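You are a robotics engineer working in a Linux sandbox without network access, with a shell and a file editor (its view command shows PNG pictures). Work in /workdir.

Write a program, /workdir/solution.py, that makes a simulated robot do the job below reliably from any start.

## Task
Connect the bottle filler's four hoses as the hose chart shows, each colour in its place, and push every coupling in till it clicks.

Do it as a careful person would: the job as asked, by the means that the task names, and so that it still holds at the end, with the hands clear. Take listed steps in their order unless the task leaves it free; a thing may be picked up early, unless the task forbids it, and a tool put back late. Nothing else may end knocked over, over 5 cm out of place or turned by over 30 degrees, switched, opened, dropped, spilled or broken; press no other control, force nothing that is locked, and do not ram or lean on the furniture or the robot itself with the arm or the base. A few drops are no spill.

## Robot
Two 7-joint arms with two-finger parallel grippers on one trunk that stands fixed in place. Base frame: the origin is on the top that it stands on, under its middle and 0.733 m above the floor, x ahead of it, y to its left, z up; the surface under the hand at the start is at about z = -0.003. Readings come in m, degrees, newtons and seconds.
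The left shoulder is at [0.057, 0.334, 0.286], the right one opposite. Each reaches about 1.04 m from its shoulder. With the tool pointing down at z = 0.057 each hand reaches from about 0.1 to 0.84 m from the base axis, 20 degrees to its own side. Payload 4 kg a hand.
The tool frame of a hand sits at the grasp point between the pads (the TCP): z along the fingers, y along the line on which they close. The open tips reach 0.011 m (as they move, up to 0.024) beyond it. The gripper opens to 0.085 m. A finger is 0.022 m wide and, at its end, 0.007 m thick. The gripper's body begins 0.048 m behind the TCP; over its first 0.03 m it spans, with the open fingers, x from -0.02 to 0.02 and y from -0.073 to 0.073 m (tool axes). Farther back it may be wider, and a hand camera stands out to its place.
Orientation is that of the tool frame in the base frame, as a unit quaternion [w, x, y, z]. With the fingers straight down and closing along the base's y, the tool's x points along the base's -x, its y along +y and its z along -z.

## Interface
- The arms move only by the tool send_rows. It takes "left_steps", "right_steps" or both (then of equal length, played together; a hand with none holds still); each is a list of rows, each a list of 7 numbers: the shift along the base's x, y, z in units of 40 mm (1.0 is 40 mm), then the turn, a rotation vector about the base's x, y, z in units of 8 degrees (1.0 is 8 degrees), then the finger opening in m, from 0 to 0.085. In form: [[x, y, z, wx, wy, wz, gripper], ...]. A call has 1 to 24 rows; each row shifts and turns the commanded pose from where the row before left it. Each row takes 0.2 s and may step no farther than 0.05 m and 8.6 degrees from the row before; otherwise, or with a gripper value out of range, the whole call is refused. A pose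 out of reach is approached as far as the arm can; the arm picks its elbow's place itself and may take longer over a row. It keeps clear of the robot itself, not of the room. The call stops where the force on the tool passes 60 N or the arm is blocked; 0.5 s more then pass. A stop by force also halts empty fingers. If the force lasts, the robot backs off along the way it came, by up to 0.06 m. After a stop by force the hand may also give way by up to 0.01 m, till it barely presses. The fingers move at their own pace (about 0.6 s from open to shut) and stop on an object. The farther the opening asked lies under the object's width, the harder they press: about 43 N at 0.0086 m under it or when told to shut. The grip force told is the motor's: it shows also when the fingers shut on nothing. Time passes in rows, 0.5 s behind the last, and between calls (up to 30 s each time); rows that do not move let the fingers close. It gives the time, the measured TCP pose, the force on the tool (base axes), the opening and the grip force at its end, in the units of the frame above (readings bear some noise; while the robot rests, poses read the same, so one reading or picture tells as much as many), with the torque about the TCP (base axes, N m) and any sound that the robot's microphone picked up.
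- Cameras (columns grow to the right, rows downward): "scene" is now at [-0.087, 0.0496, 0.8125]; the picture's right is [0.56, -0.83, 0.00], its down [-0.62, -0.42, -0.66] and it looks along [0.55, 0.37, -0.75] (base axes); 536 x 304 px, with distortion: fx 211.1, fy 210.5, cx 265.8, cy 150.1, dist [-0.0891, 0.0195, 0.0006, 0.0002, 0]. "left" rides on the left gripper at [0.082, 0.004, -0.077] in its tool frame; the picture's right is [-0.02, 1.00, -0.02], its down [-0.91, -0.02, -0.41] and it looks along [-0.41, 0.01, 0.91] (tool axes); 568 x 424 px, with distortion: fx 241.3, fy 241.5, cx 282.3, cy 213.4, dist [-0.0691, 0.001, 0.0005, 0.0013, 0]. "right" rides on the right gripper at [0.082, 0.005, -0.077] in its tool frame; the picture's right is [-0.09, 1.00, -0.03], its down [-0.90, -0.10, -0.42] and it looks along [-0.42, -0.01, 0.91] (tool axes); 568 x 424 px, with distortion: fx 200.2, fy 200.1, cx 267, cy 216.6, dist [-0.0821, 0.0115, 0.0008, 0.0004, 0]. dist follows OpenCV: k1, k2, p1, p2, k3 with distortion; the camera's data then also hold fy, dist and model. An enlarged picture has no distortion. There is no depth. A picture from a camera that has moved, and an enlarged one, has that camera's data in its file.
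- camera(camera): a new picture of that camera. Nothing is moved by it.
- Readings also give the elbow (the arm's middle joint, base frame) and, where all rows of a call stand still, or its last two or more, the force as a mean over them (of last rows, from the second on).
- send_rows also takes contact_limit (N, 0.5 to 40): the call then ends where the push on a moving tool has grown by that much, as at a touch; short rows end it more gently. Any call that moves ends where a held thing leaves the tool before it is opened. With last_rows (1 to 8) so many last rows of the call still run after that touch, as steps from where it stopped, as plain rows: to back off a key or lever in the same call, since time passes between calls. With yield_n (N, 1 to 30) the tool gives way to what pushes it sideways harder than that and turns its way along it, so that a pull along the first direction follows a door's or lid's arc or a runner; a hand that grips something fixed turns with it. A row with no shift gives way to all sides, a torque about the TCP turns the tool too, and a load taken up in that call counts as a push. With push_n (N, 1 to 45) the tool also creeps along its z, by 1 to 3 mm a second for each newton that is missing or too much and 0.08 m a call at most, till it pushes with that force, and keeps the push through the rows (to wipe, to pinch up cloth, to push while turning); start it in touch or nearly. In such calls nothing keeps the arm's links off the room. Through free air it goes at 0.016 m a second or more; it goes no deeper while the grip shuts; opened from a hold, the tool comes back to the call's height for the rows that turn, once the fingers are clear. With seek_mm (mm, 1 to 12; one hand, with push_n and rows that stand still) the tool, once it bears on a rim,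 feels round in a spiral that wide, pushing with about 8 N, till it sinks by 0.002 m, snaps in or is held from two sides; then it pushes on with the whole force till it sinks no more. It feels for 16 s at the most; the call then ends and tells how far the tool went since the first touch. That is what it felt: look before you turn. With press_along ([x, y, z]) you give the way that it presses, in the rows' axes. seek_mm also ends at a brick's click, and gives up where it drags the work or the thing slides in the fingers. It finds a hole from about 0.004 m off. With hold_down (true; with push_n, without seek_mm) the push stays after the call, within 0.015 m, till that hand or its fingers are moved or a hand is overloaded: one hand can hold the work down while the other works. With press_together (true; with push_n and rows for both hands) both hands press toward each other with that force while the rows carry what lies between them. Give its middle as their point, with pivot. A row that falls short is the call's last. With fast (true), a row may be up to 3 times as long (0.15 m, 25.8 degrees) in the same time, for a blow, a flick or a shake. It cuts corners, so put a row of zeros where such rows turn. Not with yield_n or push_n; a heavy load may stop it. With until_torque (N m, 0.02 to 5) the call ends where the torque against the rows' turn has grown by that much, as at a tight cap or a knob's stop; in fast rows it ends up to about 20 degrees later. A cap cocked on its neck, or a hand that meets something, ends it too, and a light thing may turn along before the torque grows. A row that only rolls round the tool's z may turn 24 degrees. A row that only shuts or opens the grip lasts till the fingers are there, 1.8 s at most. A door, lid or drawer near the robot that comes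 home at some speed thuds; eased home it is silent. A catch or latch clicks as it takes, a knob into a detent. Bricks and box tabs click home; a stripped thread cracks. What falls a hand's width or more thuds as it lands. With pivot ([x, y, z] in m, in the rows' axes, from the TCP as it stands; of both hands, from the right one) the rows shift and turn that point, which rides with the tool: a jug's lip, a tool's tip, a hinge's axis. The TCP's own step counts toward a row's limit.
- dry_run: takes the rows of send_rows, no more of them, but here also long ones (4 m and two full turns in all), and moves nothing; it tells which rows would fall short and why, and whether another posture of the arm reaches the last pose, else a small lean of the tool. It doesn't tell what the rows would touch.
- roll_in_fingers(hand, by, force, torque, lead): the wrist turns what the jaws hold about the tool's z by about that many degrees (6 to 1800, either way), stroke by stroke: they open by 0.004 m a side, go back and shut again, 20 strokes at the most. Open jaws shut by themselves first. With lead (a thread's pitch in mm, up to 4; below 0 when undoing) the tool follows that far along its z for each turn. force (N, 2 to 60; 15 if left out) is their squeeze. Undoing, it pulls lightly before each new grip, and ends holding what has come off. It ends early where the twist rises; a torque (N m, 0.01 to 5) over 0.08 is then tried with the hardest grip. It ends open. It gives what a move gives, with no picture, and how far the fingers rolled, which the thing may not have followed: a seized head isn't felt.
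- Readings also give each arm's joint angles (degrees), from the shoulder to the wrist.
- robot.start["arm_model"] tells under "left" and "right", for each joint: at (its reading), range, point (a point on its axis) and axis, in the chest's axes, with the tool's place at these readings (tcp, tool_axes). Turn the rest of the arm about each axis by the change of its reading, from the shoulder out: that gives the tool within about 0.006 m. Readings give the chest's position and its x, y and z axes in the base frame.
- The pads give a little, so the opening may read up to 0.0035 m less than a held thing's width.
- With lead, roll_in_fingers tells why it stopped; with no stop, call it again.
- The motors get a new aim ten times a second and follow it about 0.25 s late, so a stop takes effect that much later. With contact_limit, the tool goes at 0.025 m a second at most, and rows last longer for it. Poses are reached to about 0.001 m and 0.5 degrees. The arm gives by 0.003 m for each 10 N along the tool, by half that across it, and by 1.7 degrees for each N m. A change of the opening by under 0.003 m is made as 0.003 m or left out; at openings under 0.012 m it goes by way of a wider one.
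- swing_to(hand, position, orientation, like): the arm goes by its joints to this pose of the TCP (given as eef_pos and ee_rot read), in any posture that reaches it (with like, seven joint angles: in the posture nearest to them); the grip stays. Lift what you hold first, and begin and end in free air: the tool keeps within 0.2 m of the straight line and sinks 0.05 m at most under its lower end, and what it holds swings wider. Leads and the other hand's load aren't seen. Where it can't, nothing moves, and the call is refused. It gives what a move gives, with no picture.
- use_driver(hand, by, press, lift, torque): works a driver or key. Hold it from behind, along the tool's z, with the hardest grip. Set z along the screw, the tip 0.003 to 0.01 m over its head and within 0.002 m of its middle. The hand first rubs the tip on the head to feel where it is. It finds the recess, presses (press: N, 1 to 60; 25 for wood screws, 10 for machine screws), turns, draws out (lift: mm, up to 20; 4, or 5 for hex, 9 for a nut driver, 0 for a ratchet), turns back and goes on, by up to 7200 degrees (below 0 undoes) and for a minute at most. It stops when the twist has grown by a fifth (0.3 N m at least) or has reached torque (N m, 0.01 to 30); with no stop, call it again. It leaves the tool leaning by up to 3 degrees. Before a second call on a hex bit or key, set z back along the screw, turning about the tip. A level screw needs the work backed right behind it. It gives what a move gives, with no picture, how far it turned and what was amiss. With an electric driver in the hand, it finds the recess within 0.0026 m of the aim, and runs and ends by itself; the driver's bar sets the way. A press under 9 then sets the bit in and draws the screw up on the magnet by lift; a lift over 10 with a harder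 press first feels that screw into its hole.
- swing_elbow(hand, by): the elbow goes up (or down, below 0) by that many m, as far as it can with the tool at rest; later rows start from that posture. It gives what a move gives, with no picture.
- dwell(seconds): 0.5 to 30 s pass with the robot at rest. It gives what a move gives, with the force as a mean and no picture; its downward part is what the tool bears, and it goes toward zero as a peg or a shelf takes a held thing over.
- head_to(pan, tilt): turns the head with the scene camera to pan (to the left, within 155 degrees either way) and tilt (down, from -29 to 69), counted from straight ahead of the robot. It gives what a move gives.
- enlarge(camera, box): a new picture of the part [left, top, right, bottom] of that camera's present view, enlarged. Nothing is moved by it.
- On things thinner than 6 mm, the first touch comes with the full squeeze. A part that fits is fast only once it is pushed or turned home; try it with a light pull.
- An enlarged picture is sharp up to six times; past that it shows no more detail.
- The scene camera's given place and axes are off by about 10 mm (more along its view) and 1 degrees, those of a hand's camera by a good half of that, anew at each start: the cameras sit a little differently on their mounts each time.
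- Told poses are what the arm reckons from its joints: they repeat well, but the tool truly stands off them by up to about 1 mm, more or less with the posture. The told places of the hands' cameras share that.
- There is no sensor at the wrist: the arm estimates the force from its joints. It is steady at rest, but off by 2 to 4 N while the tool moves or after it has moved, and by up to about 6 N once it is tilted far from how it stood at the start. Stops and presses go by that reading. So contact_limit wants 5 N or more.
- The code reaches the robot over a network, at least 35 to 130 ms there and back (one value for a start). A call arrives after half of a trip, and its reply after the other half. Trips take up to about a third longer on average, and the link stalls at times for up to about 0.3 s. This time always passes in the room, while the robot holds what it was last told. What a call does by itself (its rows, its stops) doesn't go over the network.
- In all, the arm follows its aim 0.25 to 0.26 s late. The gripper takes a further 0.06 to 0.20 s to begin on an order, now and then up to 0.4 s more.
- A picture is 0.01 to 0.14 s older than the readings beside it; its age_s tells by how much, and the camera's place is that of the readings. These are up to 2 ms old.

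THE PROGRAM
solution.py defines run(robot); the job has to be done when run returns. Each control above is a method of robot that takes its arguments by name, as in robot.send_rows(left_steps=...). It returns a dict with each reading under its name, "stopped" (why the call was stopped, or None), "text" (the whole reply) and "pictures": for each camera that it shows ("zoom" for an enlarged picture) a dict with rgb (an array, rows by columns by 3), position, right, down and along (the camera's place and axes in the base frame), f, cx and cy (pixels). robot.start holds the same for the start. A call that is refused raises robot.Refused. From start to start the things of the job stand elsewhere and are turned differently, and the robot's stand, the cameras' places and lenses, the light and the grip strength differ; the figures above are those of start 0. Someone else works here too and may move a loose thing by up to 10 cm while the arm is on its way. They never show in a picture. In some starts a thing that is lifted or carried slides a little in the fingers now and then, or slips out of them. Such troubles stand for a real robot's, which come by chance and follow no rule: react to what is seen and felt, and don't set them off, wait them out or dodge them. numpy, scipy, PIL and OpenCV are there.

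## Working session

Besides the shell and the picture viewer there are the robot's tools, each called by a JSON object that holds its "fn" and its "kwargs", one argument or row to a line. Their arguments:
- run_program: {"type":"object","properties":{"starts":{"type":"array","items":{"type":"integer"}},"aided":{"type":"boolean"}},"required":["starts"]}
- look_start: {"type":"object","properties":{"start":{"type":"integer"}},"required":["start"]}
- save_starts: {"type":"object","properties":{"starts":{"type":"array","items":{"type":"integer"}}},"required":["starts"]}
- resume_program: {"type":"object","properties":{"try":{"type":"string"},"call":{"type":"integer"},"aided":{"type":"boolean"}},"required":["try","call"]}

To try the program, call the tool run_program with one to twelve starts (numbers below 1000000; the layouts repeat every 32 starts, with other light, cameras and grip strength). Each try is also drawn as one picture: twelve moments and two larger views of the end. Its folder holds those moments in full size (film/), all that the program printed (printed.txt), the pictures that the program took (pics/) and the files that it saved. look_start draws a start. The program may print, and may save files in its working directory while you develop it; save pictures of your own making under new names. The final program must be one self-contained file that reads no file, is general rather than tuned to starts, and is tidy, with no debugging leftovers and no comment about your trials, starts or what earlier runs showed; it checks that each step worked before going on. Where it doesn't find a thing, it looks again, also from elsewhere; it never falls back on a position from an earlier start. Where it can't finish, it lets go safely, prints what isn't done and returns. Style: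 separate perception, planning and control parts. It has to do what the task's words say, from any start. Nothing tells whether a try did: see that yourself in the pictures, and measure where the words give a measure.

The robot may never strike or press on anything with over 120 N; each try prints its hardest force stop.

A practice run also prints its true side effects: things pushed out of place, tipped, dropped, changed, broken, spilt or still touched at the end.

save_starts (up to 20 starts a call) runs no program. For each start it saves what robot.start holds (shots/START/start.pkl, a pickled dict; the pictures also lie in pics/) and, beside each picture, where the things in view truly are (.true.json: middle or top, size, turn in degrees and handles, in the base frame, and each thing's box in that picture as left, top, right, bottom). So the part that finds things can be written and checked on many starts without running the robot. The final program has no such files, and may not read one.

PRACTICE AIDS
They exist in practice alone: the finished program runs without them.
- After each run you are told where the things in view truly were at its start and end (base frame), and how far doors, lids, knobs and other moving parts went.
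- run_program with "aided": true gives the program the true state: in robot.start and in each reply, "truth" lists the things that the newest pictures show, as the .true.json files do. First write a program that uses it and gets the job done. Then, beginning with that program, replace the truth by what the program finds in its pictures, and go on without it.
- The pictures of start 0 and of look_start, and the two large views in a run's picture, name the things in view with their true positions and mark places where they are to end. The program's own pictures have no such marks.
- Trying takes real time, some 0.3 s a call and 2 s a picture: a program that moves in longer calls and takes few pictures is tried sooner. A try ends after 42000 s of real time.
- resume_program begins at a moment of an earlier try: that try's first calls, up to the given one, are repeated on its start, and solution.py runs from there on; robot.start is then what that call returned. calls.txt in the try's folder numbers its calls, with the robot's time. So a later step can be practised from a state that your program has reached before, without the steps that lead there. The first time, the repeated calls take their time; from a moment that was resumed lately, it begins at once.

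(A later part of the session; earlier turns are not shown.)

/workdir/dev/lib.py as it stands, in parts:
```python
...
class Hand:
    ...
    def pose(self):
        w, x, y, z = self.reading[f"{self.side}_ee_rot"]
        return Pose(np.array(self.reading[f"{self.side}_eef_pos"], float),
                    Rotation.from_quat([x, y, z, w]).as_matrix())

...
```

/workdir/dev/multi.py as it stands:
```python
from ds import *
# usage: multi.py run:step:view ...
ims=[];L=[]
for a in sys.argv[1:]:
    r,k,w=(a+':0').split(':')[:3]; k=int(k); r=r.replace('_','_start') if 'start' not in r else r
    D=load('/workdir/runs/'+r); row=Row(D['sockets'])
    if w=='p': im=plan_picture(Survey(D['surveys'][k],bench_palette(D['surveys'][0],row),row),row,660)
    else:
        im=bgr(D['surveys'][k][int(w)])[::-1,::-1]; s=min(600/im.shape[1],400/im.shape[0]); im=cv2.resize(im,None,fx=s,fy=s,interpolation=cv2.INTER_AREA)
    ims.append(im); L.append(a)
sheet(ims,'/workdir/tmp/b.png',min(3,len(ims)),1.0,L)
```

```bash
cd /workdir/dev && cat > lg.sh <<'EOF'
#!/bin/bash
# usage: lg.sh 021_7 from to [width] [v]
f=/workdir/runs/${1/_/_start}/log.txt
sed -n "/^S$2 /,/^S$(($3+1)) /p" $f | grep -v "^S$(($3+1)) " | { [ -n "$5" ] && grep -v -e 'sank and bears' -e TEXT || grep -v -e '^   ' -e '^  =>'; } | sed -e 's/| gaps.*//' -e 's/>-1//g' -e 's/ t[0-9.]* r[-0-9./]*//g' -e 's/p-\?[0-4] / /g' -e 's/,1)/)/g' -e 's/; the commanded pose[^[]*/ /' -e 's/\(red\|blue\|yellow\|green\)(/\1(/g' | cut -c1-${4:-170}
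EOF
chmod +x lg.sh; ./lg.sh 021_16 0 3; ./lg.sh 021_7 0 14; python3 multi.py 021_16:0 021_16:1 021_16:2 021_7:9 021_7:11 021_7:13
```

```text
S0(38,-23)h30 r(4,-30)h167 b(17,-15)h145 b(49,-28)h-12p-6 y(5,-24)h178 y(39,-16)h3 g(4,-11)h-178 g(40,-9)h5 
  plan plug blue(17,-15)>2 c1.5 g0.0 | plug red(5,-30)>0 c3.6 g0.0 | plug blue(49,-28)>3 c7.6 g0.0 | plug yellow(39,-16)>7 c8.4 g0.0
S1 t159 b(37,-27)h-26 y(5,-24)h177 y(39,-16)h2 g(4,-11)h-178 g(40,-9)h4 
  plan plug blue(37,-27)>3 c0.0 g0.0 | plug green(40,-9)>6 c6.7 g0.0 | plug yellow(39,-16)>7 c7.9 g0.0 | plug yellow(5,-24)>4 c10.2 g0.0
S2 t220 y(5,-24)h177 g(4,-11)h-178 g(40,-9)h5 
  plan shift yellow(5,-24) c1.3 g0.0 | drag yellow(5,-24) c2.1 g0.0 | drag yellow(38,-16) c2.2 g0.2 | plug green(40,-9)>6 c5.8 g0.0
S3 t264 y(4,-20)h-176 y(38,-16)h-18 g(4,-11)h-178 g(40,-9)h6 
  plan plug yellow(39,-16)>7 c5.9 g0.0 | plug green(40,-9)>6 c5.9 g0.0 | plug yellow(4,-20)>4 c9.5 g0.0
S0(30,-27)h-7 r(-5,-25)h175 b(36,-21)h9 y(52,-3)h-14 y(17,-5)h-176 g(-5,-14)h173 g(30,-15)h3 
  plan rake yellow(52,-3) c1.5 g0.0 | shift blue(36,-21) c2.0 g0.0 | shift yellow(17,-5) c2.4 g0.9 | drag blue(36,-21) c2.7 g0.0
S1(-5,-25)h175 r(30,-27)h-7 b(36,-21)h9 y(18,-5)h165 y(53,-12)h-17 g(-5,-14)h172 g(30,-15)h3 
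  plan shift yellow(18,-5) c1.6 g0.3 | shift blue(36,-21) c2.0 g0.0 | drag yellow(53,-12) c2.1 g0.0 | shift yellow(53,-12) c2.2 g0.3
S2(-5,-25)h175 r(30,-27)h-7 b(36,-21)h9 y(14,-8)h174 y(49,-12)h-22 g(-5,-14)h173 g(30,-15)h3 
  plan shift blue(36,-21) c2.0 g0.0 | drag blue(36,-21) c2.8 g0.0 | plug red(-5,-25)>0 c3.6 g0.0 | drag blue(2,-24) c4.9 g0.2
S3(43,-28)h-20 r(9,-22)h179p-11 b(49,-17)h10 y(14,-8)h174 y(49,-12)h-21 g(-5,-14)h173 g(30,-15)h2 
  plan drag blue(49,-17) c3.5 g0.0 | plug red(9,-23)>0 c3.8 g0.0 | shift blue(49,-17) c3.6 g0.1 | drag blue(15,-21) c4.9 g0.2
S4(15,-20)h-176p-10 r(48,-26)h-31 b(54,-9)h19 y(49,-8)h-8 y(14,-8)h174 g(30,-15)h4 g(-5,-14)h173 
  plan shift green(-5,-14) c3.5 g0.0 | plug red(15,-20)>0 c3.9 g0.0 | drag green(-5,-14) c4.3 g0.0 | drag green(30,-15) c4.5 g0.2
S5(15,-20)h-176p-10 r(48,-26)h-30 b(54,-9)h18 y(14,-8)h174 y(49,-8)h-6 g(-6,-10)h171 g(29,-15)h-7 
  plan plug red(15,-20)>0 c3.7 g0.0 | drag green(-6,-10) c4.4 g0.0 | drag green(29,-15) c4.5 g0.2 | shift green(-6,-10) c3.6 g0.0
S6(26,-20)h-17p-5 b(18,-19)h-165p-7 b(51,-9)h19 y(14,-8)h174 y(49,-8)h-6 g(-6,-10)h172 g(29,-15)h-7 
  plan plug red(26,-20)>1 c3.6 g0.0 | plug blue(18,-19)>2 c6.2 g2.2 | plug green(29,-15)>6 c9.1 g1.5 | plug yellow(14,-8)>4 c9.4 g0.0
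S7 t471 b(16,-18)h-177 b(50,-10)h21 y(14,-8)h174 y(49,-8)h-6 g(29,-15)h-7 g(-6,-10)h171 
  plan drag yellow(49,-8) c4.1 g0.0 | plug blue(16,-17)>2 c4.2 g0.0 | shift yellow(14,-8) c5.4 g0.0 | drag yellow(14,-8) c7.1 g0.2
S8 t518 b(51,-18)h-11 b(16,-17)h-175p-5 y(15,-8)h169 y(49,-16)h-27 g(-6,-10)h171 g(29,-15)h-6p-5 
  plan plug blue(16,-17)>2 c3.8 g0.0 | shift yellow(15,-8) c3.6 g0.0 | drag yellow(49,-16) c3.6 g0.0 | drag yellow(15,-8) c4.5 g0.2
S9 t594 b(38,-24)h-20 y(15,-8)h170 y(49,-16)h-28 g(-6,-10)h171 g(29,-15)h-5 
  plan plug blue(39,-24)>3 c0.0 g0.0 | plug yellow(49,-16)>7 c7.9 g0.2 | plug green(29,-15)>6 c8.4 g0.0 | plug yellow(15,-8)>4 c13.2 g2.4
S10 t658 y(15,-8)h169 y(49,-16)h-27 g(-6,-10)h171 g(29,-15)h-5 
  plan plug yellow(49,-16)>7 c6.2 g0.2 | plug green(29,-15)>6 c8.7 g0.5 | plug yellow(15,-8)>4 c12.1 g2.8
S11 t734 y(25,-14)h166 g(-6,-10)h171 g(29,-16)h-12 
  plan shift green(-6,-10) c6.8 g0.2 | drag green(-6,-10) c10.6 g0.2 | drag green(29,-16) c11.0 g0.4 | shift green(29,-16) c9.9 g2.5
S12 t784 y(26,-15,2)h-150p42 g(-6,-14)h177 g(29,-16)h-5 
  plan drag green(-6,-14) c7.7 g0.4 | shift green(-6,-14) c6.3 g0.0 | drag green(29,-16) c10.2 g0.4 | shift green(29,-16) c9.8 g2.6
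S13 t832 y(26,-16)h173 g(-6,-18)h180 g(29,-17)h2 
  plan drag green(29,-17) c4.1 g0.1 | drag green(-6,-18) c4.7 g0.0 | shift green(-6,-18) c3.9 g0.0 | plug green(29,-17)>6 c6.9 g2.8
S14 t887 y(26,-16)h174 g(29,-18)h12 g(-6,-18)h169 
  plan drag green(29,-18) c3.6 g0.0 | shift green(-6,-18) c3.9 g0.0 | shift green(29,-18) c4.3 g1.5 | drag green(-6,-18) c4.7 g0.0
```

View /workdir/tmp/b.png

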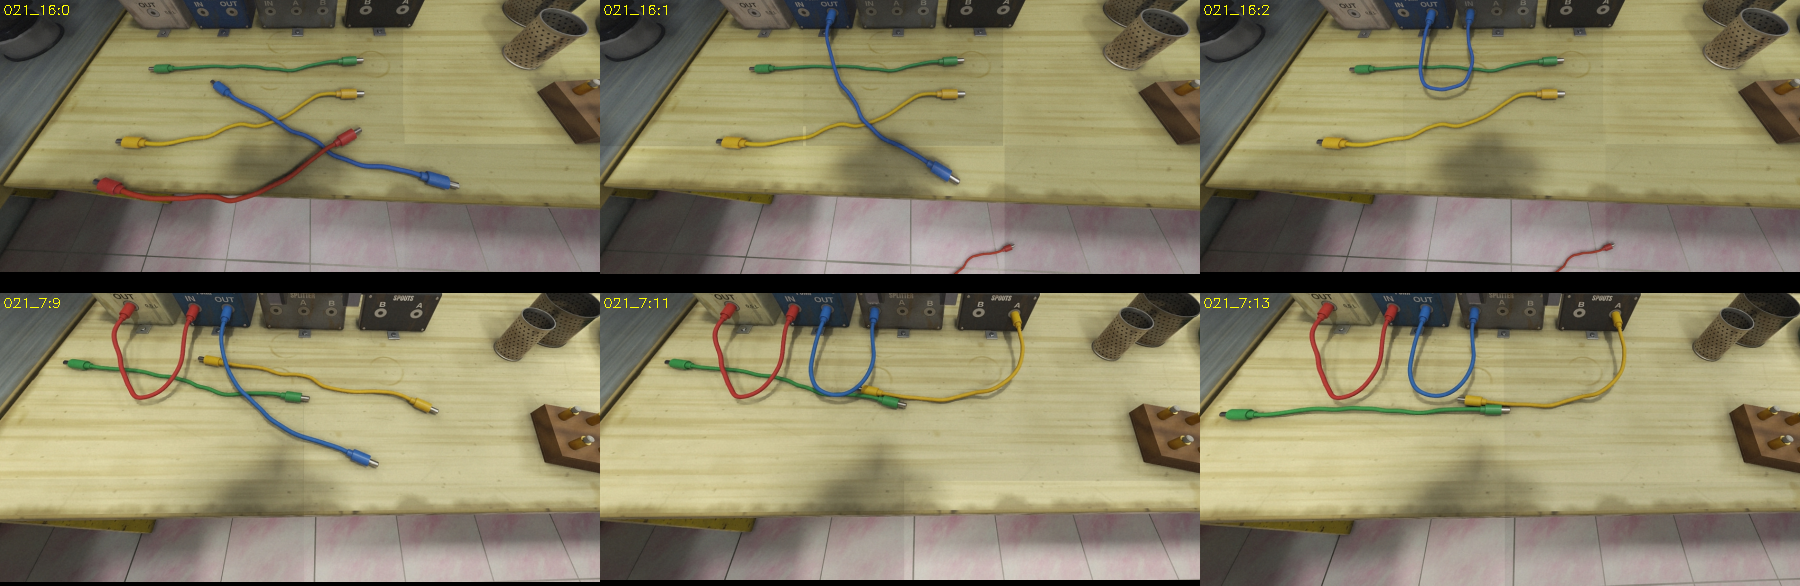

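```bash
cd /workdir/dev && sed -i 's|-e .s/ t\[0-9.\]\* r\[-0-9./\]\*//g.|-e "s/ t[0-9.]* r[-0-9.]*\\/[-0-9.]*//g"|' lg.sh && ./lg.sh 021_20 0 12 | grep plan | cut -c8-120; ./lg.sh 021_22 0 14 | grep plan | cut -c8-120; python3 multi.py 021_20:0 021_20:2 021_20:9 021_20:10 021_22:0 021_22:1 021_22:5 021_22:10 021_22:13
```

```text
plug blue(32,-24)>3 c5.3 g0.0 | plug blue(-1,-12)>2 c5.9 g1.8 | plug red(1,-10)>0 c6.3 g1.1 | plug green(47,-13)>
plug blue(-0,-17)>2 c3.5 g0.4 | plug red(1,-10)>0 c8.0 g0.0 | plug yellow(36,-7)>7 c10.1 g0.6 | plug green(47,-13
drag yellow(3,-13) c4.3 g0.0 | shift red(36,-4) c6.0 g0.8 | rake yellow(35,-5) c6.2 g0.0 | drag red(36,-4) c6.9 g
shift yellow(-1,-17) c4.0 g0.4 | drag yellow(-1,-17) c4.6 g0.0 | plug red(-1,-13)>0 c6.9 g0.4 | drag yellow(32,-8
shift yellow(-1,-25) c4.8 g0.0 | plug red(-2,-14)>0 c6.6 g0.0 | drag yellow(-1,-25) c5.9 g0.4 | plug green(44,-13
plug red(-0,-15)>0 c6.7 g0.0 | drag yellow(-1,-20) c6.1 g0.2 | shift yellow(-1,-20) c5.1 g0.0 | plug green(45,-13
drag yellow(-3,-20) c5.3 g0.0 | drag red(28,-9) c6.9 g0.4 | shift yellow(-3,-20) c4.5 g0.0 | plug green(43,-13)>6
drag red(28,-9) c6.7 g0.2 | shift yellow(-1,-25) c4.8 g0.0 | drag yellow(-1,-25) c5.8 g0.2 | plug green(43,-13)>6
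plug red(24,-22)>1 c2.5 g0.0 | plug green(43,-13)>6 c4.4 g0.0 | plug yellow(-2,-26)>4 c9.4 g0.0 | plug yellow(28,
plug green(43,-13)>6 c6.0 g0.0 | shift yellow(-4,-20) c5.5 g0.0 | drag yellow(-4,-20) c6.3 g0.0 | plug yellow(-4,
drag green(18,-9) c4.0 g0.0 | shift green(18,-9) c5.5 g2.4 | plug green(18,-9)>5 c7.4 g4.1 | plug yellow(-4,-20)>
drag green(22,-15) c4.5 g0.0 | plug yellow(-5,-17)>4 c10.5 g0.0 | shift green(22,-15) c10.5 g6.9 | plug green(22,
drag green(22,-15) c4.8 g0.3 | shift yellow(-5,-16) c5.9 g0.0 | shift green(22,-15) c8.7 g5.1 | drag yellow(-5,-1
plug blue(-1,-15)>2 c3.6 g0.0 | shift red(44,-23) c3.7 g0.0 | drag red(44,-23) c4.6 g0.2 | drag red(9,-26) c5.8 g
shift red(44,-23) c2.2 g0.0 | drag blue(39,-22) c3.1 g0.0 | drag red(44,-23) c3.4 g0.2 | shift blue(39,-22) c3.9 
shift red(49,-23) c3.8 g0.0 | drag red(49,-23) c5.2 g0.1 | drag blue(39,-23) c5.2 g0.0 | drag red(14,-26) c5.8 g0
drag red(49,-19) c4.6 g0.0 | drag red(15,-26) c5.6 g0.0 | drag blue(39,-23) c6.2 g0.0 | shift red(49,-19) c3.8 g0
plug blue(39,-23)>3 c4.9 g0.0 | drag red(16,-26) c4.7 g0.2 | drag red(49,-14) c5.0 g0.2 | shift red(49,-14) c4.1 
shift yellow(4,-22) c4.0 g0.0 | shift green(8,-13) c4.6 g0.0 | drag green(44,-11) c6.0 g0.2 | shift green(44,-11)
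shift green(8,-13) c4.6 g0.0 | shift green(44,-10) c5.0 g1.4 | shift yellow(4,-17) c4.8 g0.0 | drag green(44,-10)
drag green(39,-10) c4.6 g0.0 | drag green(4,-8) c5.2 g0.4 | shift green(4,-8) c4.1 g0.0 | shift yellow(4,-17) c4.
shift yellow(4,-16) c4.7 g0.0 | shift green(6,-8) c5.0 g0.0 | drag green(6,-8) c6.3 g0.5 | shift red(46,-22) c6.5
drag yellow(-1,-24) c4.7 g0.0 | drag yellow(33,-16) c5.9 g0.0 | shift yellow(-1,-24) c3.9 g0.0 | plug red(11,-13)
plug red(12,-13)>0 c5.8 g0.2 | drag yellow(-1,-21) c4.7 g0.0 | shift yellow(-1,-21) c3.9 g0.0 | plug green(40,-16
press red(0,-2,5)>0 c0.0 g0.0 | plug green(40,-16)>6 c6.6 g0.0 | drag yellow(-8,-21) c5.5 g0.0 | shift yellow(-8,
plug green(40,-16)>6 c6.6 g0.0 | drag yellow(-8,-21) c5.6 g0.4 | shift yellow(-8,-21) c4.5 g0.0 | drag red(26,-16
drag yellow(-7,-21) c5.5 g0.0 | shift yellow(-7,-21) c4.5 g0.0 | drag red(26,-16) c6.8 g0.2 | plug yellow(-7,-21)
drag red(27,-16) c4.9 g0.0 | drag green(18,-13) c5.5 g0.4 | shift yellow(-7,-24) c5.0 g0.0 | drag yellow(-7,-24) 
```

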